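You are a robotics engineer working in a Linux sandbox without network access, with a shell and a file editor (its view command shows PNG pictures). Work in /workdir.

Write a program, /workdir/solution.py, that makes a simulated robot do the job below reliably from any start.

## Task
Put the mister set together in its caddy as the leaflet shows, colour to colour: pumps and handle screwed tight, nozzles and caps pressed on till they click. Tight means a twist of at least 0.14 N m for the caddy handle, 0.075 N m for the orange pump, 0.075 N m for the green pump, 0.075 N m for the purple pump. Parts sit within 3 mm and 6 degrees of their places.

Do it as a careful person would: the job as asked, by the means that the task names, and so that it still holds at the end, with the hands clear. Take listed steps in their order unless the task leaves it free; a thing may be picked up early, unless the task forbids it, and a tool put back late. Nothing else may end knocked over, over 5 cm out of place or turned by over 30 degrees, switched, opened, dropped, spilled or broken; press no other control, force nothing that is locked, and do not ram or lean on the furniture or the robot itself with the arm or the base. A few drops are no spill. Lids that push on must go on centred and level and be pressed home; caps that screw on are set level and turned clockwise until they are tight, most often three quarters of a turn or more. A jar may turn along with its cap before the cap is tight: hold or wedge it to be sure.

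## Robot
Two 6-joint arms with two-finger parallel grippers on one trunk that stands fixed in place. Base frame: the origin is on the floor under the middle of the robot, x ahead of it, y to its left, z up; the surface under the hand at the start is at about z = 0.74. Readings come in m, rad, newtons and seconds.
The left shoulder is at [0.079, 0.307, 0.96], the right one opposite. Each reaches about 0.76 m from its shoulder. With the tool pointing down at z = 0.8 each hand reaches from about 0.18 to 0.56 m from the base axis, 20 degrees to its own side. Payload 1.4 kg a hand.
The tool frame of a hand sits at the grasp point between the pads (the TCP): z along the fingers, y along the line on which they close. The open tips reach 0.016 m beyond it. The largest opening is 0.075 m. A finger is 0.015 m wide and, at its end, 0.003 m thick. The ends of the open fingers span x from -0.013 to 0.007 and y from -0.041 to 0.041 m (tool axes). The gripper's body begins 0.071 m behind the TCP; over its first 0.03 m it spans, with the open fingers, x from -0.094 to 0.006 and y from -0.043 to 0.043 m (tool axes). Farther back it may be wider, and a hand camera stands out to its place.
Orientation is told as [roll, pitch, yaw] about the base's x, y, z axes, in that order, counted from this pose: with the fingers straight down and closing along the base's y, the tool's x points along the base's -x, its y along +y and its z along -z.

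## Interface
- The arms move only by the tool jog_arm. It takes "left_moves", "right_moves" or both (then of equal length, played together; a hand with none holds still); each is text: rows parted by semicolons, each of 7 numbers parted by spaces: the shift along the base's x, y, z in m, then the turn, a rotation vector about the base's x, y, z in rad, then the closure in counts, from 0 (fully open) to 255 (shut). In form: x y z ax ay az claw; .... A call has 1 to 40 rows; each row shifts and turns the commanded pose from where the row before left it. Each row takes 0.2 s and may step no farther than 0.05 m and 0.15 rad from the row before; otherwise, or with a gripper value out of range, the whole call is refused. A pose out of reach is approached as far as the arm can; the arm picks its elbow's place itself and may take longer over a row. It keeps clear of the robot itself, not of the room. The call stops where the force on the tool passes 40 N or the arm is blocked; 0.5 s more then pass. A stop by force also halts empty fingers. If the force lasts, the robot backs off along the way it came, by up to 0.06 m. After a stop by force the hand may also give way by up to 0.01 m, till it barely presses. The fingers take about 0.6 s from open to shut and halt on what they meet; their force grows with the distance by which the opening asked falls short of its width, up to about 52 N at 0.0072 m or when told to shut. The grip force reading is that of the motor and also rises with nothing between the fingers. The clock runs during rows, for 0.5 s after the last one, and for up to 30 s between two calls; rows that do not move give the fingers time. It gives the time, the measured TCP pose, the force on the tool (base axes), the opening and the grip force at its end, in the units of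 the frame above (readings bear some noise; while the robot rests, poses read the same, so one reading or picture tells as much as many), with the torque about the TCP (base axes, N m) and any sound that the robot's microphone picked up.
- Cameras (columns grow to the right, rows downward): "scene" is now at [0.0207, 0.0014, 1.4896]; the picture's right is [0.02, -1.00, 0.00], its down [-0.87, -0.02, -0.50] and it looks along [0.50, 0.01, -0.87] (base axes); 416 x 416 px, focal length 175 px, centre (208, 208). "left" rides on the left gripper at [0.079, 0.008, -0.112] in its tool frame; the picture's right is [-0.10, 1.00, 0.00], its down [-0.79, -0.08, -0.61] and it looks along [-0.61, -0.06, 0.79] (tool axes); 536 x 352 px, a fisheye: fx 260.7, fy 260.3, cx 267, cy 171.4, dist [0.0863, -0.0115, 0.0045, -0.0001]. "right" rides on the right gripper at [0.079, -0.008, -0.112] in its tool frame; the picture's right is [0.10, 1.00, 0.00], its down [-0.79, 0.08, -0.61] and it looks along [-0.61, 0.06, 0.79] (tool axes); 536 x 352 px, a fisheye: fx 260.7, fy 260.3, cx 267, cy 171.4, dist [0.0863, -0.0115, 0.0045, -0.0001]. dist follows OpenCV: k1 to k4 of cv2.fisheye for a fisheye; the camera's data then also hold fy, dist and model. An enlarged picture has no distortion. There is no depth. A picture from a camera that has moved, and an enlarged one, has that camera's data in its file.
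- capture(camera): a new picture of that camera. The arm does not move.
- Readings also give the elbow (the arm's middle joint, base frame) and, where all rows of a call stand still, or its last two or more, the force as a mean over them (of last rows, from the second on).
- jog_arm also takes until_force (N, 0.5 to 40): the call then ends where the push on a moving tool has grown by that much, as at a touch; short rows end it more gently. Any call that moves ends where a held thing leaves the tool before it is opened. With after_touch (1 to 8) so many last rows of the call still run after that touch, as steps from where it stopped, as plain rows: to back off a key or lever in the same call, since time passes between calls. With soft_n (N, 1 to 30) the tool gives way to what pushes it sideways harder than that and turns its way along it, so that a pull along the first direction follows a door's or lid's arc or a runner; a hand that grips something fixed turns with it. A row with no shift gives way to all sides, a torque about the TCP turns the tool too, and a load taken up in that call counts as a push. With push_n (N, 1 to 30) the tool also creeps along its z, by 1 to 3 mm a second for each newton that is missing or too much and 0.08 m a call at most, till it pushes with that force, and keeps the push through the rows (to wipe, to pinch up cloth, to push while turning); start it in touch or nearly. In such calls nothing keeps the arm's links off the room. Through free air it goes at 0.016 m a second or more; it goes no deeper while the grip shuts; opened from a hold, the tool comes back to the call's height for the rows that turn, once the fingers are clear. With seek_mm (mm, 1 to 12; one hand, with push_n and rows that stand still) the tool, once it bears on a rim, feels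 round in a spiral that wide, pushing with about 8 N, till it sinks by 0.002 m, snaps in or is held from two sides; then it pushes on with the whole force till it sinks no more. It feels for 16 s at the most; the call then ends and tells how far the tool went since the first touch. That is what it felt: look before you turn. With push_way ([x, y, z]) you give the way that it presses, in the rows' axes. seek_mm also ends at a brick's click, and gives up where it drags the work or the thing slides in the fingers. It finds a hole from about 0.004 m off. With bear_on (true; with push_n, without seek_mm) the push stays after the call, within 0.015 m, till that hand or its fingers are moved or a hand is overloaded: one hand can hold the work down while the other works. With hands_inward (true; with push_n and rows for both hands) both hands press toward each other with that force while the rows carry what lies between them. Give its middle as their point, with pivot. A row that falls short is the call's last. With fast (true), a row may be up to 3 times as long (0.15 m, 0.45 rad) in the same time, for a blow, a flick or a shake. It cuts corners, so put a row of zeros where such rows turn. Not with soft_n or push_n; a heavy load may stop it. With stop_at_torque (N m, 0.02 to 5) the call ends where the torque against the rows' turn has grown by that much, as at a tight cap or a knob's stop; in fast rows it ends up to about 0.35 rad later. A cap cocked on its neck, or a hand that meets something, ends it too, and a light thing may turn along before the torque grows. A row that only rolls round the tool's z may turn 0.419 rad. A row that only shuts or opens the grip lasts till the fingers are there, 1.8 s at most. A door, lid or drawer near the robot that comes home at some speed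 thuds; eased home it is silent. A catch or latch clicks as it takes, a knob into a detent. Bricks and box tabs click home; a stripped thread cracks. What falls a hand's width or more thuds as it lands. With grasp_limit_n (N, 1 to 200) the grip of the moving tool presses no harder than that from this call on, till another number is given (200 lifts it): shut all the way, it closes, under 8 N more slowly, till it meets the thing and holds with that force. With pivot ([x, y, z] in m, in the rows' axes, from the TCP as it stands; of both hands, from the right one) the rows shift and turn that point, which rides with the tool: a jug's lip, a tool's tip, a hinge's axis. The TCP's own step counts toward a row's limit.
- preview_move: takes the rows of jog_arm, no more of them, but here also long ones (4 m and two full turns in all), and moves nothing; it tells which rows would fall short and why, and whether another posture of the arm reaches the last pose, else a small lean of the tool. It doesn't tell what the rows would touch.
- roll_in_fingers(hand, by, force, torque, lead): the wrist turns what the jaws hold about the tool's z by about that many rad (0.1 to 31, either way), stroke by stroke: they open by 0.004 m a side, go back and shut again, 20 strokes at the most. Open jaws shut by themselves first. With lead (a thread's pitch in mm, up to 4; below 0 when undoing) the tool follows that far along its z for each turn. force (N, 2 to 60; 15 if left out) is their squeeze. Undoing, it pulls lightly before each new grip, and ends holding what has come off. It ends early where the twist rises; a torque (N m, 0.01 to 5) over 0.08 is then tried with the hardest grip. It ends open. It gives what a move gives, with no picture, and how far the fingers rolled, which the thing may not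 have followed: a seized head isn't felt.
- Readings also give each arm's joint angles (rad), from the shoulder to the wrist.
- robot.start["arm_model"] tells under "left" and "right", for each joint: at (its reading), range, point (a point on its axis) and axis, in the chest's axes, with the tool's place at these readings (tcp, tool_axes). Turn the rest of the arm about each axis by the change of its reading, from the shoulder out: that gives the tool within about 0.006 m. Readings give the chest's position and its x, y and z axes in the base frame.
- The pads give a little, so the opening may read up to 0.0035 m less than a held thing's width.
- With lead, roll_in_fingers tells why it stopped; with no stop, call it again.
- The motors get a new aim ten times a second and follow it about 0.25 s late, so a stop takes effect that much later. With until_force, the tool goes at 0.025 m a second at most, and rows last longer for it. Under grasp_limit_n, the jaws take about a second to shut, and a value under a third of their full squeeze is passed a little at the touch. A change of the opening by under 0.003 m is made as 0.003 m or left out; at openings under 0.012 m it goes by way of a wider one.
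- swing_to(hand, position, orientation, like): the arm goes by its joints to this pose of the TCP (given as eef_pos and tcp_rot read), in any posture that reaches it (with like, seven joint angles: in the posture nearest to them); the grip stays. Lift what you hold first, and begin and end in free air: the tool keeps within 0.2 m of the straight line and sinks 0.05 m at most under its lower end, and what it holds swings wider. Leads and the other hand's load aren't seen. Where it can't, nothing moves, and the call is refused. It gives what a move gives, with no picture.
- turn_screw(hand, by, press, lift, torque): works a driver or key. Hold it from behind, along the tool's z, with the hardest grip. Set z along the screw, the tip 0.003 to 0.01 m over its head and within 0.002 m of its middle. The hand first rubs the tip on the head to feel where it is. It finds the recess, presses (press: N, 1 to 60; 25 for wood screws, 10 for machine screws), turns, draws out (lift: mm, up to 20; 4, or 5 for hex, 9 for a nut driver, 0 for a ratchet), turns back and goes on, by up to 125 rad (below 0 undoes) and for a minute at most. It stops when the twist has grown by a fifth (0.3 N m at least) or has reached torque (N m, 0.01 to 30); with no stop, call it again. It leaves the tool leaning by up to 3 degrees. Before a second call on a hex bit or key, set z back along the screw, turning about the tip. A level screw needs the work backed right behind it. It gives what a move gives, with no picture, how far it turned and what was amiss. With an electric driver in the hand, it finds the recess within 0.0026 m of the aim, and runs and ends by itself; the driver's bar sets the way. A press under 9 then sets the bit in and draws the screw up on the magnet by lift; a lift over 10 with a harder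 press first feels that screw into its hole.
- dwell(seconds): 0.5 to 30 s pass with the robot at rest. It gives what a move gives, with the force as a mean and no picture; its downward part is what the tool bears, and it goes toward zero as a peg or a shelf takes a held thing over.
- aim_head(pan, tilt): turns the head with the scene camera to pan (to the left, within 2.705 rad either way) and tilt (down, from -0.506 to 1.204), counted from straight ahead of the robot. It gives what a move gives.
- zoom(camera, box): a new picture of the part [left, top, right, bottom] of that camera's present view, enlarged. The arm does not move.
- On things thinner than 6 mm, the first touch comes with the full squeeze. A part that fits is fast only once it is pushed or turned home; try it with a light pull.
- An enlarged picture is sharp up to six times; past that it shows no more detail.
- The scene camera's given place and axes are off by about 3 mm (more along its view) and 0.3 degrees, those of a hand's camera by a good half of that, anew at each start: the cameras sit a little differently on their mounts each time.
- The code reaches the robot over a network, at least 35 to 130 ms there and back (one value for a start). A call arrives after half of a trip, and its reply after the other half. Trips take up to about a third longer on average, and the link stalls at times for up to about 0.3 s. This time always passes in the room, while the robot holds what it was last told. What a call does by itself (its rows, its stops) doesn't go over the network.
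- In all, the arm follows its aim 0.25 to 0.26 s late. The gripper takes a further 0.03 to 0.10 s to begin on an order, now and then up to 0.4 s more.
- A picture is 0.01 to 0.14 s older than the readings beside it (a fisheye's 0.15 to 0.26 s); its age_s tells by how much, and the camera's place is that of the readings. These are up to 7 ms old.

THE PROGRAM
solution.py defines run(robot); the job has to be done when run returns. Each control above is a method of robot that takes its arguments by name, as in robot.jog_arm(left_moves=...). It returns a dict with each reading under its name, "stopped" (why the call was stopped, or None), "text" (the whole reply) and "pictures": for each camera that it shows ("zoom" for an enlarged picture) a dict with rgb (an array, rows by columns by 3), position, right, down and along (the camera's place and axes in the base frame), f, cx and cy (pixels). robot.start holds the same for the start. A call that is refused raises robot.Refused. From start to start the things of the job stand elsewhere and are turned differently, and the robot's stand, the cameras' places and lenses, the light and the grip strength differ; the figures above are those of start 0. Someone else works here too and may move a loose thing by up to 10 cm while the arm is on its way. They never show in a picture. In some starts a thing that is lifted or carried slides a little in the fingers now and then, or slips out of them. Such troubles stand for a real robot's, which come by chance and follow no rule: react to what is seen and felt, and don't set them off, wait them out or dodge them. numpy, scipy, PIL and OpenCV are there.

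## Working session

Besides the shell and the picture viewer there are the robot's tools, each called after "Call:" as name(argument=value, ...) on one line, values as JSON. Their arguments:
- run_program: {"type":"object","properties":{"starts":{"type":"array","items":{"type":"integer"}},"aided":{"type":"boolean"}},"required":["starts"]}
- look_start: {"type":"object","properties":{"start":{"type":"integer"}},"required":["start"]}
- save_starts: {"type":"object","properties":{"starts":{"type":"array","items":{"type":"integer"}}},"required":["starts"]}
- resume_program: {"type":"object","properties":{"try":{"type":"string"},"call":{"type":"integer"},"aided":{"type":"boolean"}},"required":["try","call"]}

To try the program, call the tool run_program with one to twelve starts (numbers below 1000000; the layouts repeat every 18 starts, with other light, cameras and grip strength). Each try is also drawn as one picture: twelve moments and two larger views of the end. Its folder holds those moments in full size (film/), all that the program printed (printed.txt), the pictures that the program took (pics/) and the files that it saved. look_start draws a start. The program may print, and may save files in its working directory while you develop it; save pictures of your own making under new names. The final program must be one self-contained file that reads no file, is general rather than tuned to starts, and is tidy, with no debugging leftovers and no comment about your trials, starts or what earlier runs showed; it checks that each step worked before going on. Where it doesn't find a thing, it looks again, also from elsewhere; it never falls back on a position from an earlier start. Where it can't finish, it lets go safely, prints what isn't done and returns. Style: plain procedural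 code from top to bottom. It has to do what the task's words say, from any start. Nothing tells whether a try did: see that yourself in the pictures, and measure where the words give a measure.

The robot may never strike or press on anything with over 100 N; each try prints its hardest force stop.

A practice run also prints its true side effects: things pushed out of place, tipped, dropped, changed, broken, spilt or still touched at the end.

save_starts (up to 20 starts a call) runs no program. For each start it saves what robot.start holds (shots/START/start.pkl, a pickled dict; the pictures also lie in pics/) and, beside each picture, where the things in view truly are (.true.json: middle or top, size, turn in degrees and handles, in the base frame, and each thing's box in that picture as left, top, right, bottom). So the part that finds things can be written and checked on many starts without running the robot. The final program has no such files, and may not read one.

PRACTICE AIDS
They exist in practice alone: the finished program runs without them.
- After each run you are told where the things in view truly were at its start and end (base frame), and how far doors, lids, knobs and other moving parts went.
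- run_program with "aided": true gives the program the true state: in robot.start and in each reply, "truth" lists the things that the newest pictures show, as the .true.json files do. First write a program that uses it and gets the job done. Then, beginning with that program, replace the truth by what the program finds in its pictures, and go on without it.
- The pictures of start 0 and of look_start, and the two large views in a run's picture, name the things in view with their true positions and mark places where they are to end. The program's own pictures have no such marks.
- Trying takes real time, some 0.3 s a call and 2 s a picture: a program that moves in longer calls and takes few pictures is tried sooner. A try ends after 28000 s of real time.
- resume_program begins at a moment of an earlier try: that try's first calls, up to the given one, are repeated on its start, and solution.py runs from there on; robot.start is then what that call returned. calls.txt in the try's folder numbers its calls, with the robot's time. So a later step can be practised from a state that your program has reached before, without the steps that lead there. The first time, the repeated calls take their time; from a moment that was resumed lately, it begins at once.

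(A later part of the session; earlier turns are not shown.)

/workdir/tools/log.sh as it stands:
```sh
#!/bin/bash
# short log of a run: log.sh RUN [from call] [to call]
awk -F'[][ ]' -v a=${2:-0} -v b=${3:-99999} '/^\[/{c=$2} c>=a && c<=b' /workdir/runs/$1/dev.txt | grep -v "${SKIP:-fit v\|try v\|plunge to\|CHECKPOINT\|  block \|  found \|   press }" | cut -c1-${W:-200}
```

Call:
run_program(starts=[37,38,39,41,42,43,44,46,47,48,52,53], aided=true)

```text
start 37: the program ran to its end; ended at 474 s after 302 calls; force stops 0; side effects: mister orange is still touched; picture: runs/039_start37/film.png
truly, at the start (base frame, m): bamboo caddy middle [0.504, -0.034, 0.76], turned 28.0 degrees; orange bottle middle [0.417, 0.13, 0.782], turned -135.0 degrees; green bottle middle [0.659, 0.29, 0.782], turned -103.0 degrees; purple bottle middle [0.528, 0.127, 0.782], turned 159.0 degrees; refill funnel middle [0.605, -0.296, 0.813], turned 180.0 degrees; caddy handle middle [0.543, 0.338, 0.812], turned 155.0 degrees; orange pump middle [0.383, -0.207, 0.753], turned -95.0 degrees; orange cap middle [0.537, 0.282, 0.754], turned -68.0 degrees; green pump middle [0.725, -0.35, 0.752], turned 128.0 degrees; green nozzle middle [0.433, -0.201, 0.747], turned -93.0 degrees; green cap middle [0.437, 0.307, 0.754], turned -2.0 degrees; purple pump middle [0.388, -0.365, 0.755], turned 81.0 degrees; purple nozzle middle [0.389, -0.391, 0.747], turned 147.0 degrees; purple cap middle [0.416, 0.239, 0.754], turned 2.0 degrees; soap box middle [0.515, 0.485, 0.748], turned -84.0 degrees; pump holder middle [0.605, -0.27, 0.775], turned -90.0 degrees
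truly, at the end (base frame, m): bamboo caddy middle [0.504, -0.034, 0.76], turned 28.0 degrees; orange bottle middle [0.086, -0.557, 1.022], turned 46.0 degrees; green bottle middle [0.451, -0.018, 0.791], turned -164.0 degrees; purple bottle middle [0.52, 0.018, 0.791], turned 152.0 degrees; refill funnel middle [0.556, -0.05, 0.77], turned -152.0 degrees; caddy handle middle [0.543, 0.338, 0.812], turned 155.0 degrees; orange pump middle [0.383, -0.207, 0.753], turned -95.0 degrees; orange nozzle middle [0.714, -0.403, 0.747], turned -82.0 degrees; orange cap middle [0.537, 0.282, 0.754], turned -68.0 degrees; green pump middle [0.725, -0.35, 0.752], turned 128.0 degrees; green nozzle middle [0.433, -0.201, 0.747], turned -93.0 degrees; green cap middle [0.437, 0.307, 0.754], turned -2.0 degrees; purple pump middle [0.388, -0.365, 0.755], turned 81.0 degrees; purple nozzle middle [0.389, -0.391, 0.747], turned 147.0 degrees; purple cap middle [0.416, 0.239, 0.754], turned 2.0 degrees
truly, parts that move: pink mailer right front ear turns from 90 (shut) to 0 (open) degrees: -0 at the start, -0 to -0 on the way, -0 at the end
Trying again: the right arm stopped: stopped in row 7 (right hand): the held thing left the tool; the commanded pose is now the measured one
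Trying again: the orange bottle cannot be set down as it is held
Trying again: the orange bottle cannot be set down as it is held
Trying again: the orange bottle cannot be set down as it is held
Trying again: the orange bottle cannot be set down as it is held
Trying again: the orange bottle cannot be set down as it is held
Not done: orange bottle, orange pump, green pump, purple pump, orange nozzle, green nozzle, purple nozzle, orange cap, green cap, purple cap, handle

start 38: the program ran to its end; ended at 889 s after 481 calls; force stops 0; side effects: none; picture: runs/039_start38/film.png
truly, at the start (base frame, m): bamboo caddy middle [0.412, 0.24, 0.76], turned -41.0 degrees; orange bottle middle [0.327, 0.467, 0.782], turned -143.0 degrees; green bottle middle [0.332, 0.36, 0.782], turned 36.0 degrees; purple bottle middle [0.532, 0.301, 0.782], turned -102.0 degrees; refill funnel middle [0.691, 0.051, 0.813], turned -147.0 degrees; caddy handle middle [0.091, 0.492, 0.812], turned -148.0 degrees; orange pump middle [0.467, 0.093, 0.753], turned -159.0 degrees; orange nozzle middle [0.503, -0.054, 0.747], turned -170.0 degrees; orange cap middle [0.247, 0.357, 0.754], turned -112.0 degrees; green pump middle [0.433, 0.022, 0.753], turned -105.0 degrees; green nozzle middle [0.302, 0.299, 0.747], turned 65.0 degrees; green cap middle [0.377, 0.44, 0.754], turned -42.0 degrees; purple pump middle [0.627, -0.007, 0.753], turned 34.0 degrees; purple cap middle [0.43, 0.395, 0.754], turned 92.0 degrees; hand cream box middle [0.099, 0.629, 0.748], turned -39.0 degrees; soap box middle [0.021, 0.566, 0.748], turned -39.0 degrees
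truly, at the end (base frame, m): bamboo caddy middle [0.412, 0.24, 0.76], turned -41.0 degrees; orange bottle middle [0.357, 0.236, 0.791], turned 171.0 degrees; green bottle middle [0.41, 0.295, 0.791], turned 30.0 degrees; refill funnel middle [0.416, 0.185, 0.77], turned -138.0 degrees; caddy handle middle [0.091, 0.492, 0.812], turned -148.0 degrees; orange pump middle [0.357, 0.236, 0.81], turned 166.0 degrees; orange nozzle middle [0.503, -0.054, 0.747], turned -170.0 degrees; orange cap middle [0.247, 0.357, 0.754], turned -112.0 degrees; green pump middle [0.433, 0.022, 0.753], turned -105.0 degrees; green nozzle middle [0.302, 0.299, 0.747], turned 65.0 degrees; green cap middle [0.377, 0.44, 0.754], turned -42.0 degrees; purple pump middle [0.519, 0.027, 0.753], turned -91.0 degrees; purple cap middle [0.43, 0.395, 0.754], turned 92.0 degrees; pump holder middle [0.675, 0.075, 0.775], turned -57.0 degrees
truly, parts that move: pink mailer right inner wall turns from 90 (shut) to 0 (open) degrees: 0 at the start, 0 to 0 on the way, 0 at the end
Trying again: the purple pump has not stayed where it was put
Trying again: the green pump is not where it was
Trying again: the purple pump is not where it was
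Trying again: the green pump is not where it was
Trying again: the purple pump is not where it was
Trying again: the green pump is not where it was
Trying again: the purple pump is not where it was
~^^^^^^^^^^^^^^^^^^
  File "solution.py", line 2074, in experiment
    _final_run(robot)
    ~~~~~~~~~~^^^^^^^
  File "solution.py", line 1981, in run
    assemble()
    ~~~~~~~~^^
  File "solution.py", line 1972, in assemble
    do_step(kind)
    ~~~~~~~^^^^^^
  File "solution.py", line 1967, in do_step
    recover()
    ~~~~~~~^^
  File "solution.py", line 2067, in recover
    if _DEV['troubles'] > _DEV.get('max troubles', 8): raise RuntimeError('too many troubles')
                                                       ^^^^^^^^^^^^^^^^^^^^^^^^^^^^^^^^^^^^^^^
RuntimeError: too many troubles

start 39: the program ran to its end; ended at 659 s after 378 calls; force stops 0; side effects: none; picture: runs/039_start39/film.png
truly, at the start (base frame, m): bamboo caddy middle [0.487, 0.127, 0.76], turned 5.0 degrees; orange bottle middle [0.364, 0.498, 0.782], turned 76.0 degrees; green bottle middle [0.328, 0.414, 0.782], turned -35.0 degrees; purple bottle middle [0.349, 0.238, 0.782], turned -6.0 degrees; refill funnel middle [0.516, -0.18, 0.813], turned -178.0 degrees; caddy handle middle [0.44, 0.383, 0.812], turned -163.0 degrees; orange pump middle [0.395, -0.269, 0.753], turned 145.0 degrees; orange nozzle middle [0.636, -0.159, 0.747], turned 1.0 degrees; orange cap middle [0.386, 0.326, 0.754], turned -66.0 degrees; green pump middle [0.591, -0.096, 0.752], turned -112.0 degrees; green nozzle middle [0.433, -0.026, 0.747], turned -72.0 degrees; green cap middle [0.601, 0.278, 0.754], turned 10.0 degrees; purple pump middle [0.467, -0.205, 0.761], turned 74.0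 degrees; purple nozzle middle [0.367, -0.157, 0.747], turned -180.0 degrees; purple cap middle [0.338, 0.1, 0.754], turned 32.0 degrees; pump holder middle [0.515, -0.154, 0.775], turned -88.0 degrees
truly, at the end (base frame, m): bamboo caddy middle [0.487, 0.127, 0.76], turned 5.0 degrees; orange bottle middle [0.45, 0.085, 0.791], turned 19.0 degrees; green bottle middle [0.445, 0.163, 0.791], turned -90.0 degrees; purple bottle middle [0.522, 0.169, 0.791], turned -13.0 degrees; refill funnel middle [0.53, 0.091, 0.77], turned -152.0 degrees; caddy handle middle [0.44, 0.383, 0.812], turned -163.0 degrees; orange pump middle [0.45, 0.085, 0.81], turned -106.0 degrees; orange nozzle middle [0.636, -0.159, 0.747], turned 1.0 degrees; orange cap middle [0.386, 0.326, 0.754], turned -66.0 degrees; green pump middle [0.591, -0.096, 0.752], turned -112.0 degrees; green nozzle middle [0.433, -0.026, 0.747], turned -72.0 degrees; purple pump middle [0.469, -0.199, 0.761], turned 64.0 degrees; purple nozzle middle [0.367, -0.157, 0.747], turned -180.0 degrees; purple cap middle [0.338, 0.1, 0.754], turned 32.0 degrees
Trying again: neither hand can get the purple pump to its place
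Trying again: neither hand can get the green pump to its place
Trying again: neither hand can get the purple pump to its place
Trying again: neither hand can get the green pump to its place
Trying again: neither hand can get the purple pump to its place
Trying again: neither hand can get the green pump to its place
Trying again: neither hand can get the purple pump to its place
~^^^^^^^^^^^^^^^^^^
  File "solution.py", line 2074, in experiment
    _final_run(robot)
    ~~~~~~~~~~^^^^^^^
  File "solution.py", line 1981, in run
    assemble()
    ~~~~~~~~^^
  File "solution.py", line 1972, in assemble
    do_step(kind)
    ~~~~~~~^^^^^^
  File "solution.py", line 1967, in do_step
    recover()
    ~~~~~~~^^
  File "solution.py", line 2067, in recover
    if _DEV['troubles'] > _DEV.get('max troubles', 8): raise RuntimeError('too many troubles')
                                                       ^^^^^^^^^^^^^^^^^^^^^^^^^^^^^^^^^^^^^^^
RuntimeError: too many troubles

start 41: the program ran to its end; ended at 941 s after 547 calls; force stops 0; side effects: none; picture: runs/039_start41/film.png
truly, at the start (base frame, m): bamboo caddy middle [0.507, -0.102, 0.76], turned 144.0 degrees; orange bottle middle [0.423, 0.172, 0.782], turned -7.0 degrees; green bottle middle [0.463, 0.058, 0.782], turned -101.0 degrees; purple bottle middle [0.525, 0.073, 0.782], turned 77.0 degrees; refill funnel middle [0.571, -0.382, 0.813], turned 164.0 degrees; caddy handle middle [0.511, 0.208, 0.812], turned 151.0 degrees; orange pump middle [0.698, -0.148, 0.753], turned -151.0 degrees; orange nozzle middle [0.422, -0.26, 0.747], turned 125.0 degrees; orange cap middle [0.723, 0.221, 0.754], turned -88.0 degrees; green pump middle [0.371, -0.27, 0.753], turned -162.0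 degrees; green nozzle middle [0.719, -0.462, 0.747], turned 96.0 degrees; green cap middle [0.689, 0.092, 0.754], turned 176.0 degrees; purple pump middle [0.365, -0.323, 0.753], turned 138.0 degrees; purple nozzle middle [0.716, -0.245, 0.747], turned -81.0 degrees; purple cap middle [0.617, 0.196, 0.754], turned -140.0 degrees; soap box middle [0.515, 0.385, 0.748], turned -84.0 degrees
truly, at the end (base frame, m): bamboo caddy middle [0.507, -0.102, 0.76], turned 144.0 degrees; orange bottle middle [0.562, -0.093, 0.791], turned -32.0 degrees; green bottle middle [0.516, -0.155, 0.791], turned -114.0 degrees; purple bottle middle [0.452, -0.11, 0.791], turned 76.0 degrees; refill funnel middle [0.499, -0.047, 0.77], turned -158.0 degrees; caddy handle middle [0.511, 0.208, 0.812], turned 151.0 degrees; orange pump middle [0.698, -0.148, 0.753], turned -151.0 degrees; orange nozzle middle [0.422, -0.26, 0.747], turned 125.0 degrees; orange cap middle [0.723, 0.221, 0.754], turned -88.0 degrees; green pump middle [0.516, -0.155, 0.81], turned -168.0 degrees; green nozzle middle [0.719, -0.462, 0.747], turned 96.0 degrees; green cap middle [0.689, 0.092, 0.754], turned 176.0 degrees; purple pump middle [0.452, -0.11, 0.81], turned -132.0 degrees; purple nozzle middle [0.716, -0.245, 0.747], turned -81.0 degrees; purple cap middle [0.617, 0.196, 0.754], turned -140.0 degrees; pink mailer right front ear middle [0.419, 0.585, 0.741], turned to -0.0 degrees (shut 90.0, open 0.0)
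truly, parts that move: pink mailer right front ear turns from 90 (shut) to 0 (open) degrees: -0 at the start, -0 to -0 on the way, -0 at the end
Trying again: the orange pump is not where it seemed to be
Trying again: the orange pump is not where it seemed to be
Trying again: the orange pump is not where it seemed to be
Trying again: neither hand can get the orange pump to its place
Trying again: neither hand can get the orange pump to its place
Trying again: neither hand can get the orange pump to its place
Not done: orange pump, orange nozzle, green nozzle, purple nozzle, orange cap, green cap, purple cap, handle

start 42: the program ran to its end; ended at 676 s after 405 calls; force stops 0; side effects: none; picture: runs/039_start42/film.png
truly, at the start (base frame, m): bamboo caddy middle [0.497, -0.07, 0.76], turned -87.0 degrees; orange bottle middle [0.638, 0.021, 0.782], turned -166.0 degrees; green bottle middle [0.535, 0.078, 0.782], turned 159.0 degrees; purple bottle middle [0.65, 0.264, 0.782], turned -139.0 degrees; refill funnel middle [0.603, -0.309, 0.813], turned 176.0 degrees; caddy handle middle [0.561, 0.307, 0.812], turned 169.0 degrees; orange pump middle [0.451, -0.255, 0.753], turned 67.0 degrees; orange nozzle middle [0.38, -0.33, 0.747], turned 32.0 degrees; orange cap middle [0.358, 0.2, 0.754], turned 65.0 degrees; green pump middle [0.484, -0.407, 0.753], turned 20.0 degrees; green nozzle middle [0.37, -0.075, 0.747], turned -168.0 degrees; green cap middle [0.377, 0.131, 0.754], turned -118.0 degrees; purple pump middle [0.401, -0.203, 0.753], turned -47.0 degrees; purple nozzle middle [0.465, -0.437, 0.747], turned -18.0 degrees; purple cap middle [0.377, 0.072, 0.754], turned -50.0 degrees; soap box middle [0.465, 0.435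, 0.748], turned -84.0 degrees
truly, at the end (base frame, m): bamboo caddy middle [0.497, -0.07, 0.76], turned -87.0 degrees; orange bottle middle [0.456, -0.033, 0.791], turned 177.0 degrees; green bottle middle [0.534, -0.029, 0.791], turned 146.0 degrees; purple bottle middle [0.539, -0.106, 0.791], turned 161.0 degrees; refill funnel middle [0.46, -0.111, 0.77], turned -159.0 degrees; caddy handle middle [0.561, 0.307, 0.812], turned 169.0 degrees; orange pump middle [0.451, -0.255, 0.753], turned 67.0 degrees; orange nozzle middle [0.38, -0.33, 0.747], turned 32.0 degrees; orange cap middle [0.358, 0.2, 0.754], turned 65.0 degrees; green pump middle [0.484, -0.407, 0.753], turned 20.0 degrees; green nozzle middle [0.37, -0.075, 0.747], turned -168.0 degrees; green cap middle [0.377, 0.131, 0.754], turned -118.0 degrees; purple pump middle [0.539, -0.106, 0.81], turned -152.0 degrees; purple nozzle middle [0.465, -0.437, 0.747], turned -18.0 degrees; purple cap middle [0.377, 0.072, 0.754], turned -50.0 degrees; pink mailer right front ear middle [0.369, 0.635, 0.741], turned to -0.0 degrees (shut 90.0, open 0.0)
truly, parts that move: pink mailer right front ear turns from 90 (shut) to 0 (open) degrees: -0 at the start, -0 to -0 on the way, -0 at the end
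Trying again: neither hand can get the green pump to its place
Trying again: the orange pump is not where it was
Trying again: neither hand can get the green pump to its place
Trying again: the orange pump is not where it was
Trying again: neither hand can get the green pump to its place
Trying again: the orange pump is not where it was
Trying again: neither hand can get the green pump to its place
~^^^^^^^^^^^^^^^^^^
  File "solution.py", line 2074, in experiment
    _final_run(robot)
    ~~~~~~~~~~^^^^^^^
  File "solution.py", line 1981, in run
    assemble()
    ~~~~~~~~^^
  File "solution.py", line 1972, in assemble
    do_step(kind)
    ~~~~~~~^^^^^^
  File "solution.py", line 1967, in do_step
    recover()
    ~~~~~~~^^
  File "solution.py", line 2067, in recover
    if _DEV['troubles'] > _DEV.get('max troubles', 8): raise RuntimeError('too many troubles')
                                                       ^^^^^^^^^^^^^^^^^^^^^^^^^^^^^^^^^^^^^^^
RuntimeError: too many troubles

start 43: the program ran to its end; ended at 497 s after 265 calls; force stops 0; side effects: none; picture: runs/039_start43/film.png
truly, at the start (base frame, m): bamboo caddy middle [0.538, 0.056, 0.76], turned 10.0 degrees; orange bottle middle [0.369, 0.199, 0.782], turned 41.0 degrees; green bottle middle [0.357, 0.322, 0.782], turned -158.0 degrees; purple bottle middle [0.565, 0.208, 0.782], turned -130.0 degrees; refill funnel middle [0.551, -0.204, 0.813], turned 180.0 degrees; caddy handle middle [0.575, 0.426, 0.812], turned 175.0 degrees; orange pump middle [0.644, -0.141, 0.753], turned -58.0 degrees; orange nozzle middle [0.429, -0.284, 0.747], turned 121.0 degrees; orange cap middle [0.475, 0.487, 0.754], turned -143.0 degrees; green pump middle [0.44, -0.242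, 0.752], turned -39.0 degrees; green nozzle middle [0.461, -0.159, 0.747], turned -68.0 degrees; green cap middle [0.383, 0.043, 0.754], turned -8.0 degrees; purple pump middle [0.383, -0.224, 0.753], turned 89.0 degrees; purple nozzle middle [0.38, -0.096, 0.747], turned 100.0 degrees; purple cap middle [0.553, 0.369, 0.754], turned -132.0 degrees; soap box middle [0.465, 0.585, 0.748], turned -84.0 degrees
truly, at the end (base frame, m): bamboo caddy middle [0.538, 0.056, 0.76], turned 9.0 degrees; orange bottle middle [0.506, 0.012, 0.791], turned 26.0 degrees; green bottle middle [0.493, 0.088, 0.791], turned 176.0 degrees; purple bottle middle [0.57, 0.101, 0.791], turned -138.0 degrees; refill funnel middle [0.583, 0.024, 0.77], turned -160.0 degrees; caddy handle middle [0.575, 0.426, 0.812], turned 175.0 degrees; orange pump middle [0.644, -0.141, 0.753], turned -58.0 degrees; orange nozzle middle [0.429, -0.284, 0.747], turned 121.0 degrees; orange cap middle [0.475, 0.487, 0.754], turned -143.0 degrees; green pump middle [0.44, -0.242, 0.752], turned -39.0 degrees; green nozzle middle [0.461, -0.159, 0.747], turned -68.0 degrees; green cap middle [0.383, 0.043, 0.754], turned -8.0 degrees; purple pump middle [0.65, 0.092, 0.752], turned -164.0 degrees; purple nozzle middle [0.38, -0.096, 0.747], turned 100.0 degrees; purple cap middle [0.553, 0.369, 0.754], turned -132.0 degrees
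Trying again: the left arm stopped: stopped in row 24 (left hand): the arm was blocked; the commanded pose is now the measured one
Giving up: the left arm stopped: out of reach
Not done: orange pump, green pump, purple pump, orange nozzle, green nozzle, purple nozzle, orange cap, green cap, purple cap, handle

start 44: the program ran to its end; ended at 91 s after 49 calls; force stops 0; side effects: none; picture: runs/039_start44/film.png
truly, at the start (base frame, m): bamboo caddy middle [0.525, 0.025, 0.76], turned -90.0 degrees; orange bottle middle [0.492, 0.398, 0.782], turned -18.0 degrees; green bottle middle [0.497, 0.251, 0.782], turned 122.0 degrees; purple bottle middle [0.385, 0.134, 0.782], turned 77.0 degrees; refill funnel middle [0.645, -0.251, 0.813], turned -172.0 degrees; caddy handle middle [0.431, 0.342, 0.812], turned -158.0 degrees; orange pump middle [0.442, -0.11, 0.753], turned -124.0 degrees; orange nozzle middle [0.402, -0.004, 0.747], turned -23.0 degrees; orange cap middle [0.368, 0.25, 0.754], turned -169.0 degrees; green pump middle [0.648, -0.014, 0.753], turned -147.0 degrees; green nozzle middle [0.406, -0.124, 0.747], turned 127.0 degrees; green cap middle [0.456, 0.174, 0.754], turned 70.0 degrees; purple pump middle [0.577, -0.133, 0.753], turned 77.0 degrees; purple nozzle middle [0.366, 0.021, 0.747], turned -107.0 degrees; purple cap middle [0.377, 0.321, 0.754], turned -8.0 degrees; pump holder middle [0.641, -0.225, 0.775], turned -82.0 degrees
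truly, at the end (base frame, m): bamboo caddy middle [0.525, 0.025, 0.76], turned -90.0 degrees; orange bottle middle [0.492, 0.398, 0.782], turned -18.0 degrees; green bottle middle [0.497, 0.251, 0.782], turned 122.0 degrees; purple bottle middle [0.385, 0.134, 0.782], turned 77.0 degrees; refill funnel middle [0.645, -0.251, 0.813], turned -172.0 degrees; caddy handle middle [0.431, 0.342, 0.812], turned -158.0 degrees; orange pump middle [0.442, -0.11, 0.753], turned -124.0 degrees; orange nozzle middle [0.402, -0.004, 0.747], turned -23.0 degrees; orange cap middle [0.368, 0.25, 0.754], turned -169.0 degrees; green pump middle [0.648, -0.014, 0.753], turned -147.0 degrees; green nozzle middle [0.406, -0.124, 0.747], turned 127.0 degrees; green cap middle [0.456, 0.174, 0.754], turned 70.0 degrees; purple pump middle [0.577, -0.133, 0.753], turned 77.0 degrees; purple nozzle middle [0.366, 0.021, 0.747], turned -107.0 degrees; purple cap middle [0.377, 0.321, 0.754], turned -8.0 degrees; pink mailer right front ear middle [0.369, 0.735, 0.741], turned to -0.0 degrees (shut 90.0, open 0.0)
truly, parts that move: pink mailer right front ear turns from 90 (shut) to 0 (open) degrees: -0 at the start, -0 to -0 on the way, -0 at the end
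Giving up: the left camera does not find the caddy
Not done: funnel, orange bottle, green bottle, purple bottle, orange pump, green pump, purple pump, orange nozzle, green nozzle, purple nozzle, orange cap, green cap, purple cap, handle

start 46: the program ran to its end; ended at 531 s after 309 calls; force stops 0; side effects: none; picture: runs/039_start46/film.png
truly, at the start (base frame, m): bamboo caddy middle [0.365, 0.088, 0.76], turned -10.0 degrees; orange bottle middle [0.363, 0.342, 0.782], turned 91.0 degrees; green bottle middle [0.617, 0.442, 0.782], turned 103.0 degrees; purple bottle middle [0.471, 0.243, 0.782], turned 89.0 degrees; refill funnel middle [0.54, -0.201, 0.813], turned -164.0 degrees; caddy handle middle [0.445, 0.435, 0.812], turned -143.0 degrees; orange pump middle [0.585, 0.154, 0.753], turned -46.0 degrees; orange nozzle middle [0.366, -0.101, 0.747], turned 45.0 degrees; orange cap middle [0.375, 0.229, 0.754], turned -110.0 degrees; green pump middle [0.609, -0.166, 0.753], turned -94.0 degrees; green nozzle middle [0.417, -0.212, 0.747], turned -128.0 degrees; green cap middle [0.584, 0.079, 0.754], turned 42.0 degrees; purple pump middle [0.576, -0.084, 0.752], turned 38.0 degrees; purple nozzle middle [0.289, -0.281, 0.747], turned 38.0 degrees; purple cap middle [0.57, 0.287, 0.754], turned 40.0 degrees; long blue tile middle [0.471, -0.692, 0.744], turned -94.0 degrees
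truly, at the end (base frame, m): bamboo caddy middle [0.365, 0.088, 0.76], turned -10.0 degrees; orange bottle middle [0.32, 0.056, 0.791], turned 33.0 degrees; green bottle middle [0.333, 0.134, 0.791], turned 45.0 degrees; purple bottle middle [0.411, 0.12, 0.791], turned 80.0 degrees; refill funnel middle [0.397, 0.043, 0.77], turned -130.0 degrees; caddy handle middle [0.445, 0.435, 0.812], turned -143.0 degrees; orange pump middle [0.585, 0.154, 0.753], turned -46.0 degrees; orange nozzle middle [0.366, -0.101, 0.747], turned 45.0 degrees; orange cap middle [0.375, 0.229, 0.754], turned -110.0 degrees; green pump middle [0.609, -0.166, 0.753], turned -94.0 degrees; green nozzle middle [0.417, -0.212, 0.747], turned -128.0 degrees; green cap middle [0.584, 0.079, 0.754], turned 42.0 degrees; purple pump middle [0.576, -0.084, 0.752], turned 38.0 degrees; purple nozzle middle [0.289, -0.281, 0.747], turned 38.0 degrees; purple cap middle [0.57, 0.287, 0.754], turned 40.0 degrees; soap box middle [0.415, 0.585, 0.748], turned -84.0 degrees
Trying again: neither hand can get the purple pump to its place
Trying again: neither hand can get the green pump to its place
Trying again: the orange pump is not where it was
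Trying again: neither hand can get the purple pump to its place
Trying again: neither hand can get the green pump to its place
Trying again: the orange pump is not where it was
Trying again: neither hand can get the purple pump to its place
~^^^^^^^^^^^^^^^^^^
  File "solution.py", line 2074, in experiment
    _final_run(robot)
    ~~~~~~~~~~^^^^^^^
  File "solution.py", line 1981, in run
    assemble()
    ~~~~~~~~^^
  File "solution.py", line 1972, in assemble
    do_step(kind)
    ~~~~~~~^^^^^^
  File "solution.py", line 1967, in do_step
    recover()
    ~~~~~~~^^
  File "solution.py", line 2067, in recover
    if _DEV['troubles'] > _DEV.get('max troubles', 8): raise RuntimeError('too many troubles')
                                                       ^^^^^^^^^^^^^^^^^^^^^^^^^^^^^^^^^^^^^^^
RuntimeError: too many troubles

start 47: the program ran to its end; ended at 693 s after 449 calls; force stops 0; side effects: none; picture: runs/039_start47/film.png
truly, at the start (base frame, m): bamboo caddy middle [0.463, 0.229, 0.76], turned 88.0 degrees; orange bottle middle [0.339, 0.263, 0.782], turned -127.0 degrees; green bottle middle [0.39, 0.458, 0.782], turned 126.0 degrees; purple bottle middle [0.364, 0.359, 0.782], turned 6.0 degrees; refill funnel middle [0.555, -0.146, 0.813], turned 180.0 degrees; caddy handle middle [0.536, 0.481, 0.812], turned -143.0 degrees; orange pump middle [0.496, -0.247, 0.753], turned 147.0 degrees; orange nozzle middle [0.365, 0.006, 0.747], turned -144.0 degrees; orange cap middle [0.641, 0.3, 0.754], turned -46.0 degrees; green pump middle [0.464, -0.038, 0.753], turned -69.0 degrees; green nozzle middle [0.49, 0.059, 0.747], turned 58.0 degrees; green cap middle [0.624, 0.128, 0.754], turned 58.0 degrees; purple nozzle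 middle [0.373, 0.122, 0.747], turned 118.0 degrees; purple cap middle [0.491, 0.354, 0.754], turned -109.0 degrees; long blue tile middle [0.521, -0.642, 0.744], turned -94.0 degrees; pump holder middle [0.555, -0.12, 0.775], turned -90.0 degrees
truly, at the end (base frame, m): bamboo caddy middle [0.463, 0.229, 0.76], turned 87.0 degrees; orange bottle middle [0.5, 0.188, 0.791], turned -124.0 degrees; green bottle middle [0.422, 0.192, 0.791], turned 94.0 degrees; purple bottle middle [0.426, 0.269, 0.791], turned -14.0 degrees; refill funnel middle [0.503, 0.266, 0.77], turned -114.0 degrees; caddy handle middle [0.536, 0.481, 0.812], turned -143.0 degrees; orange pump middle [0.496, -0.247, 0.753], turned 147.0 degrees; orange nozzle middle [0.365, 0.006, 0.747], turned -144.0 degrees; orange cap middle [0.641, 0.3, 0.754], turned -46.0 degrees; green pump middle [0.464, -0.038, 0.753], turned -69.0 degrees; green nozzle middle [0.49, 0.059, 0.747], turned 58.0 degrees; green cap middle [0.624, 0.128, 0.754], turned 58.0 degrees; purple nozzle middle [0.373, 0.122, 0.747], turned 118.0 degrees; purple cap middle [0.491, 0.354, 0.754], turned -109.0 degrees
Trying again: the green bottle has not gone home
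Trying again: the green bottle has not gone home
Trying again: the green bottle has not gone home
Trying again: the green bottle has not gone home
Trying again: the green bottle has not gone home
Trying again: the green bottle has not gone home
Not done: green bottle, orange pump, green pump, purple pump, orange nozzle, green nozzle, purple nozzle, orange cap, green cap, purple cap, handle

start 48: the program ran to its end; ended at 622 s after 406 calls; force stops 0; side effects: none; picture: runs/039_start48/film.png
truly, at the start (base frame, m): bamboo caddy middle [0.465, 0.11, 0.76], turned -88.0 degrees; orange bottle middle [0.406, 0.298, 0.782], turned 81.0 degrees; green bottle middle [0.473, 0.259, 0.782], turned 139.0 degrees; purple bottle middle [0.508, 0.351, 0.782], turned -157.0 degrees; refill funnel middle [0.563, -0.258, 0.813], turned -177.0 degrees; caddy handle middle [0.575, 0.304, 0.812], turned -144.0 degrees; orange pump middle [0.447, -0.166, 0.755], turned 12.0 degrees; orange nozzle middle [0.391, -0.112, 0.747], turned -34.0 degrees; orange cap middle [0.342, 0.267, 0.754], turned 69.0 degrees; green pump middle [0.448, -0.343, 0.753], turned -1.0 degrees; green nozzle middle [0.439, -0.144, 0.747], turned -125.0 degrees; green cap middle [0.494, -0.037, 0.754], turned -56.0 degrees; purple nozzle middle [0.658, -0.039, 0.747], turned -18.0 degrees; purple cap middle [0.624, 0.126, 0.754], turned 110.0 degrees; soap box middle [0.465, 0.535, 0.748], turned -84.0 degrees; pink mailer right inner wall middle [0.455, 0.656, 0.741], turned to 0.0 degrees (shut 90.0, open 0.0)
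truly, at the end (base frame, m): bamboo caddy middle [0.465, 0.11, 0.76], turned -88.0 degrees; orange bottle middle [0.425, 0.147, 0.791], turned 76.0 degrees; green bottle middle [0.502, 0.151, 0.791], turned 124.0 degrees; purple bottle middle [0.505, 0.072, 0.791], turned -161.0 degrees; refill funnel middle [0.429, 0.069, 0.77], turned -136.0 degrees; caddy handle middle [0.575, 0.304, 0.812], turned -144.0 degrees; orange pump middle [0.447, -0.166, 0.755], turned 12.0 degrees; orange nozzle middle [0.391, -0.112, 0.747], turned -34.0 degrees; orange cap middle [0.342, 0.267, 0.754], turned 69.0 degrees; green pump middle [0.448, -0.343, 0.753], turned -1.0 degrees; green nozzle middle [0.439, -0.144, 0.747], turned -125.0 degrees; green cap middle [0.494, -0.037, 0.754], turned -56.0 degrees; purple nozzle middle [0.658, -0.039, 0.747], turned -18.0 degrees; purple cap middle [0.624, 0.126, 0.754], turned 110.0 degrees; pink mailer right front ear middle [0.369, 0.735, 0.741], turned to -0.0 degrees (shut 90.0, open 0.0)
truly, parts that move: pink mailer right inner wall turns from 90 (shut) to 0 (open) degrees: 0 at the start, 0 to 0 on the way, 0 at the end; pink mailer right front ear turns from 90 (shut) to 0 (open) degrees: -0 at the start, -0 to -0 on the way, -0 at the end
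Trying again: the orange bottle has not gone home
Trying again: the orange bottle has not gone home
Trying again: the orange bottle has not gone home
Trying again: the orange bottle has not gone home
Trying again: the orange bottle has not gone home
Trying again: the orange bottle has not gone home
Not done: orange bottle, orange pump, green pump, purple pump, orange nozzle, green nozzle, purple nozzle, orange cap, green cap, purple cap, handle

start 52: the program ran to its end; ended at 1226 s after 661 calls; force stops 0; side effects: none; picture: runs/039_start52/film.png
truly, at the start (base frame, m): bamboo caddy middle [0.532, 0.126, 0.76], turned -94.0 degrees; orange bottle middle [0.54, -0.051, 0.782], turned 113.0 degrees; green bottle middle [0.669, 0.017, 0.782], turned 75.0 degrees; purple bottle middle [0.439, 0.409, 0.782], turned -44.0 degrees; refill funnel middle [0.62, -0.305, 0.813], turned -176.0 degrees; caddy handle middle [0.656, 0.382, 0.812], turned 143.0 degrees; orange pump middle [0.499, -0.386, 0.753], turned 116.0 degrees; orange nozzle middle [0.504, -0.137, 0.747], turned 66.0 degrees; orange cap middle [0.651, 0.076, 0.754], turned -56.0 degrees; green pump middle [0.435, -0.249, 0.753], turned 176.0 degrees; green nozzle middle [0.413, -0.162, 0.747], turned -172.0 degrees; green cap middle [0.402, 0.091, 0.754], turned -144.0 degrees; purple pump middle [0.507, -0.226, 0.753], turned -19.0 degrees; purple nozzle middle [0.454, -0.128, 0.747], turned 50.0 degrees; purple cap middle [0.451, -0.074, 0.754], turned -169.0 degrees; pump holder middle [0.618, -0.279, 0.775], turned -86.0 degrees
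truly, at the end (base frame, m): bamboo caddy middle [0.532, 0.126, 0.76], turned -94.0 degrees; orange bottle middle [0.496, 0.168, 0.791], turned 125.0 degrees; green bottle middle [0.575, 0.163, 0.791], turned 68.0 degrees; purple bottle middle [0.568, 0.085, 0.791], turned 45.0 degrees; refill funnel middle [0.49, 0.09, 0.77], turned -142.0 degrees; caddy handle middle [0.656, 0.382, 0.812], turned 143.0 degrees; orange pump middle [0.439, -0.026, 0.752], turned -128.0 degrees; orange nozzle middle [0.504, -0.137, 0.747], turned 66.0 degrees; orange cap middle [0.651, 0.076, 0.754], turned -56.0 degrees; green pump middle [0.575, 0.163, 0.81], turned -78.0 degrees; green nozzle middle [0.413, -0.162, 0.747], turned -172.0 degrees; green cap middle [0.402, 0.091, 0.754], turned -144.0 degrees; purple pump middle [0.568, 0.085, 0.81], turned -54.0 degrees; purple nozzle middle [0.454, -0.128, 0.747], turned 50.0 degrees; purple cap middle [0.451, -0.074, 0.754], turned -169.0 degrees
Trying again: the orange pump is not where it was
Trying again: the orange pump is not where it was
Trying again: the orange pump is not where it was
Trying again: the orange pump is not where it was
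Trying again: the orange pump is not where it was
Trying again: the orange pump is not where it was
Not done: orange pump, orange nozzle, green nozzle, purple nozzle, orange cap, green cap, purple cap, handle

start 53: the program ran to its end; ended at 410 s after 280 calls; force stops 0; side effects: none; picture: runs/039_start53/film.png
truly, at the start (base frame, m): bamboo caddy middle [0.34, 0.116, 0.76], turned -165.0 degrees; orange bottle middle [0.679, 0.47, 0.782], turned 142.0 degrees; green bottle middle [0.328, 0.515, 0.782], turned 76.0 degrees; purple bottle middle [0.51, 0.39, 0.782], turned 3.0 degrees; refill funnel middle [0.522, -0.079, 0.813], turned 172.0 degrees; caddy handle middle [0.388, 0.422, 0.812], turned 168.0 degrees; orange pump middle [0.436, 0.035, 0.753], turned 153.0 degrees; orange nozzle middle [0.379, -0.017, 0.747], turned 43.0 degrees; orange cap middle [0.542, 0.152, 0.754], turned -152.0 degrees; green pump middle [0.612, -0.068, 0.753], turned 40.0 degrees; green cap middle [0.471, 0.248, 0.754], turned -45.0 degrees; purple pump middle [0.444, -0.167, 0.753], turned -123.0 degrees; purple nozzle middle [0.486, 0.186, 0.747], turned 1.0 degrees; purple cap middle [0.518, 0.528, 0.754], turned 62.0 degrees; pump holder middle [0.525, -0.053, 0.775], turned -98.0 degrees
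truly, at the end (base frame, m): bamboo caddy middle [0.34, 0.116, 0.76], turned -165.0 degrees; orange bottle middle [0.367, 0.163, 0.791], turned 122.0 degrees; green bottle middle [0.389, 0.088, 0.791], turned -4.0 degrees; purple bottle middle [0.313, 0.068, 0.791], turned -53.0 degrees; refill funnel middle [0.293, 0.142, 0.77], turned -153.0 degrees; caddy handle middle [0.388, 0.422, 0.812], turned 168.0 degrees; orange pump middle [0.436, 0.035, 0.753], turned 153.0 degrees; orange nozzle middle [0.379, -0.017, 0.747], turned 43.0 degrees; orange cap middle [0.542, 0.152, 0.754], turned -152.0 degrees; green pump middle [0.612, -0.068, 0.753], turned 40.0 degrees; green cap middle [0.471, 0.248, 0.754], turned -45.0 degrees; purple pump middle [0.444, -0.167, 0.753], turned -123.0 degrees; purple nozzle middle [0.486, 0.186, 0.747], turned 1.0 degrees; purple cap middle [0.518, 0.528, 0.754], turned 62.0 degrees
Trying again: neither hand can get the orange pump to its place
Trying again: neither hand can get the green pump to its place
Trying again: neither hand can get the purple pump to its place
Trying again: neither hand can get the orange pump to its place
Trying again: neither hand can get the green pump to its place
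Trying again: neither hand can get the purple pump to its place
Trying again: neither hand can get the orange pump to its place
~^^^^^^^^^^^^^^^^^^
  File "solution.py", line 2074, in experiment
    _final_run(robot)
    ~~~~~~~~~~^^^^^^^
  File "solution.py", line 1981, in run
    assemble()
    ~~~~~~~~^^
  File "solution.py", line 1972, in assemble
    do_step(kind)
    ~~~~~~~^^^^^^
  File "solution.py", line 1967, in do_step
    recover()
    ~~~~~~~^^
  File "solution.py", line 2067, in recover
    if _DEV['troubles'] > _DEV.get('max troubles', 8): raise RuntimeError('too many troubles')
                                                       ^^^^^^^^^^^^^^^^^^^^^^^^^^^^^^^^^^^^^^^
RuntimeError: too many troubles
```

```bash
cd /workdir
tools/log.sh 039_start47 150 260 | cut -c1-170 | head -30; echo; SKIP=plunge tools/log.sh 039_start44 10 | cut -c1-150 | grep -v "try v\|found"; echo; tools/log.sh 039_start43 215 | cut -c1-200; echo; tools/log.sh 039_start37 170 240 | cut -c1-200
```

```text
[157 282s]   inspect orange bottle off [ 0.2  -0.24 -0.09] tilt 0.3 share 0.83
[157 282s] DONE orange bottle (array([ 37., -41.,  31.]), {'yaw': -124.0, 'tilt': 0, 'foot_top_z': [0.749, 0.833]})
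[157 282s]  plan purple bottle left lean 0 grasp 0.0 onward 0.0
[170 298s]   attempt purple bottle 0
[176 311s]   attempt purple bottle 1
[188 331s]   inspect purple bottle off [ 0.33 -0.    1.38] tilt 0.5 share 0.85
[188 331s] DONE purple bottle (array([-37.,  40.,  31.]), {'yaw': -14.0, 'tilt': 0, 'foot_top_z': [0.749, 0.833]})
[188 331s]  plan green bottle left lean 0 grasp 0.0 onward 0.0
[201 350s]   attempt green bottle 0
[208 366s]   attempt green bottle 1
[221 387s]   inspect green bottle off [-0.25 -0.32  2.34] tilt 1.7 share 0.86
[221 387s] TROUBLE the green bottle has not gone home
[221 387s] do_step put_in put_in set_on_seat leave_on_seat
[233 395s]  plan green bottle left lean 0 grasp 0.0 onward 0.0
[246 414s]   attempt green bottle 0
[251 425s]   attempt green bottle 1
[255 433s]   attempt green bottle 2

[12 9s]   block caddy 0.99
[12 9s]   block rack 0.70
[12 9s]   block leaflet 0.80
[16 32s]   fit v2 l caddy 0.31 n222 [-22.1   3.7  29.5] [3.1 5.  0.3]
[20 41s]   fit v3 l caddy 1.00 n211 [-12.4  -1.1  13.5] [-5.2  1.5  0.8]
[24 48s]   fit v4 l caddy 1.00 n230 [  0.9 -18.5   7.3] [-1.7  0.1  0.5]
[28 54s]   fit v5 l caddy 0.36 n252 [12.6  8.1 -0.2] [ 1.  -1.6 -0.5]
[32 63s]   fit v6 l caddy 1.00 n267 [-4.7  3.6  4.5] [-1.5  2.3 -0.8]
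[36 68s]   fit v7 l caddy 1.00 n250 [-4.3  2.7 -8.6] [0.5 0.3 0. ]
[40 73s]   fit v8 l caddy 0.41 n278 [-1.5 10.5 -1.3] [ 1.5  2.3 -3.2]
[44 78s]   fit v9 l caddy 0.99 n269 [-0.2 -2.2  0.7] [0.1 0.1 0.1]
[48 84s]   fit v10 l caddy 0.58 n250 [-5.4  8.5 -5.6] [ 0.5  1.2 -0.6]
[49 90s] END cpu 18
[49 90s] CHECKPOINT end call 49

[217 378s]  plan purple pump right lean 120 grasp 10.5 onward 15.8
[227 397s]  put: direct inf, resting 0.8 + 14.9 [348.16  93.89 754.53]
[237 416s]  plan purple pump left lean 60 grasp 1.2 onward 4.4
[251 448s]   attempt purple pump 0
[261 480s]   ROBOT jog_arm ['stopped in row 24 (left hand): the arm was blocked; the commanded pose is now the measured one']
[262 486s]   ROBOT swing_to ['stopped (left hand): the held thing left the tool; the commanded pose is now the measured one']
[262 486s] TROUBLE the left arm stopped: stopped in row 24 (left hand): the arm was blocked; the commanded pose is now the measured one
[262 486s] do_step put_in put_in set_on_seat enter sink send
[263 486s]   ROBOT jog_arm ['left hand out of reach, approached as far as the arm can: row 1 (row 1: joint 4 at its end (1 is at the shoulder); short by 0.022 m and 0.052 rad)']
[265 497s] END cpu 44

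[181 310s]  plan green bottle left lean 40 grasp 1.4 onward 2.1
[194 340s]   attempt green bottle 0
[203 361s]   attempt green bottle 1
[217 386s]   inspect green bottle off [ 0.51 -0.09 -0.27] tilt 0.2 share 0.88
[217 386s] DONE green bottle (array([-53.,  16.,  31.]), {'yaw': -164.0, 'tilt': 0, 'foot_top_z': [0.749, 0.833]})
[221 392s]  plan orange bottle right lean -60 grasp 10.6 onward 9.6
[232 417s]  put: direct inf, resting inf + 13.4 [639.45 167.33 741.39]
[232 417s] TROUBLE the orange bottle cannot be set down as it is held
[232 417s] do_step put_in put_in plan_put
```

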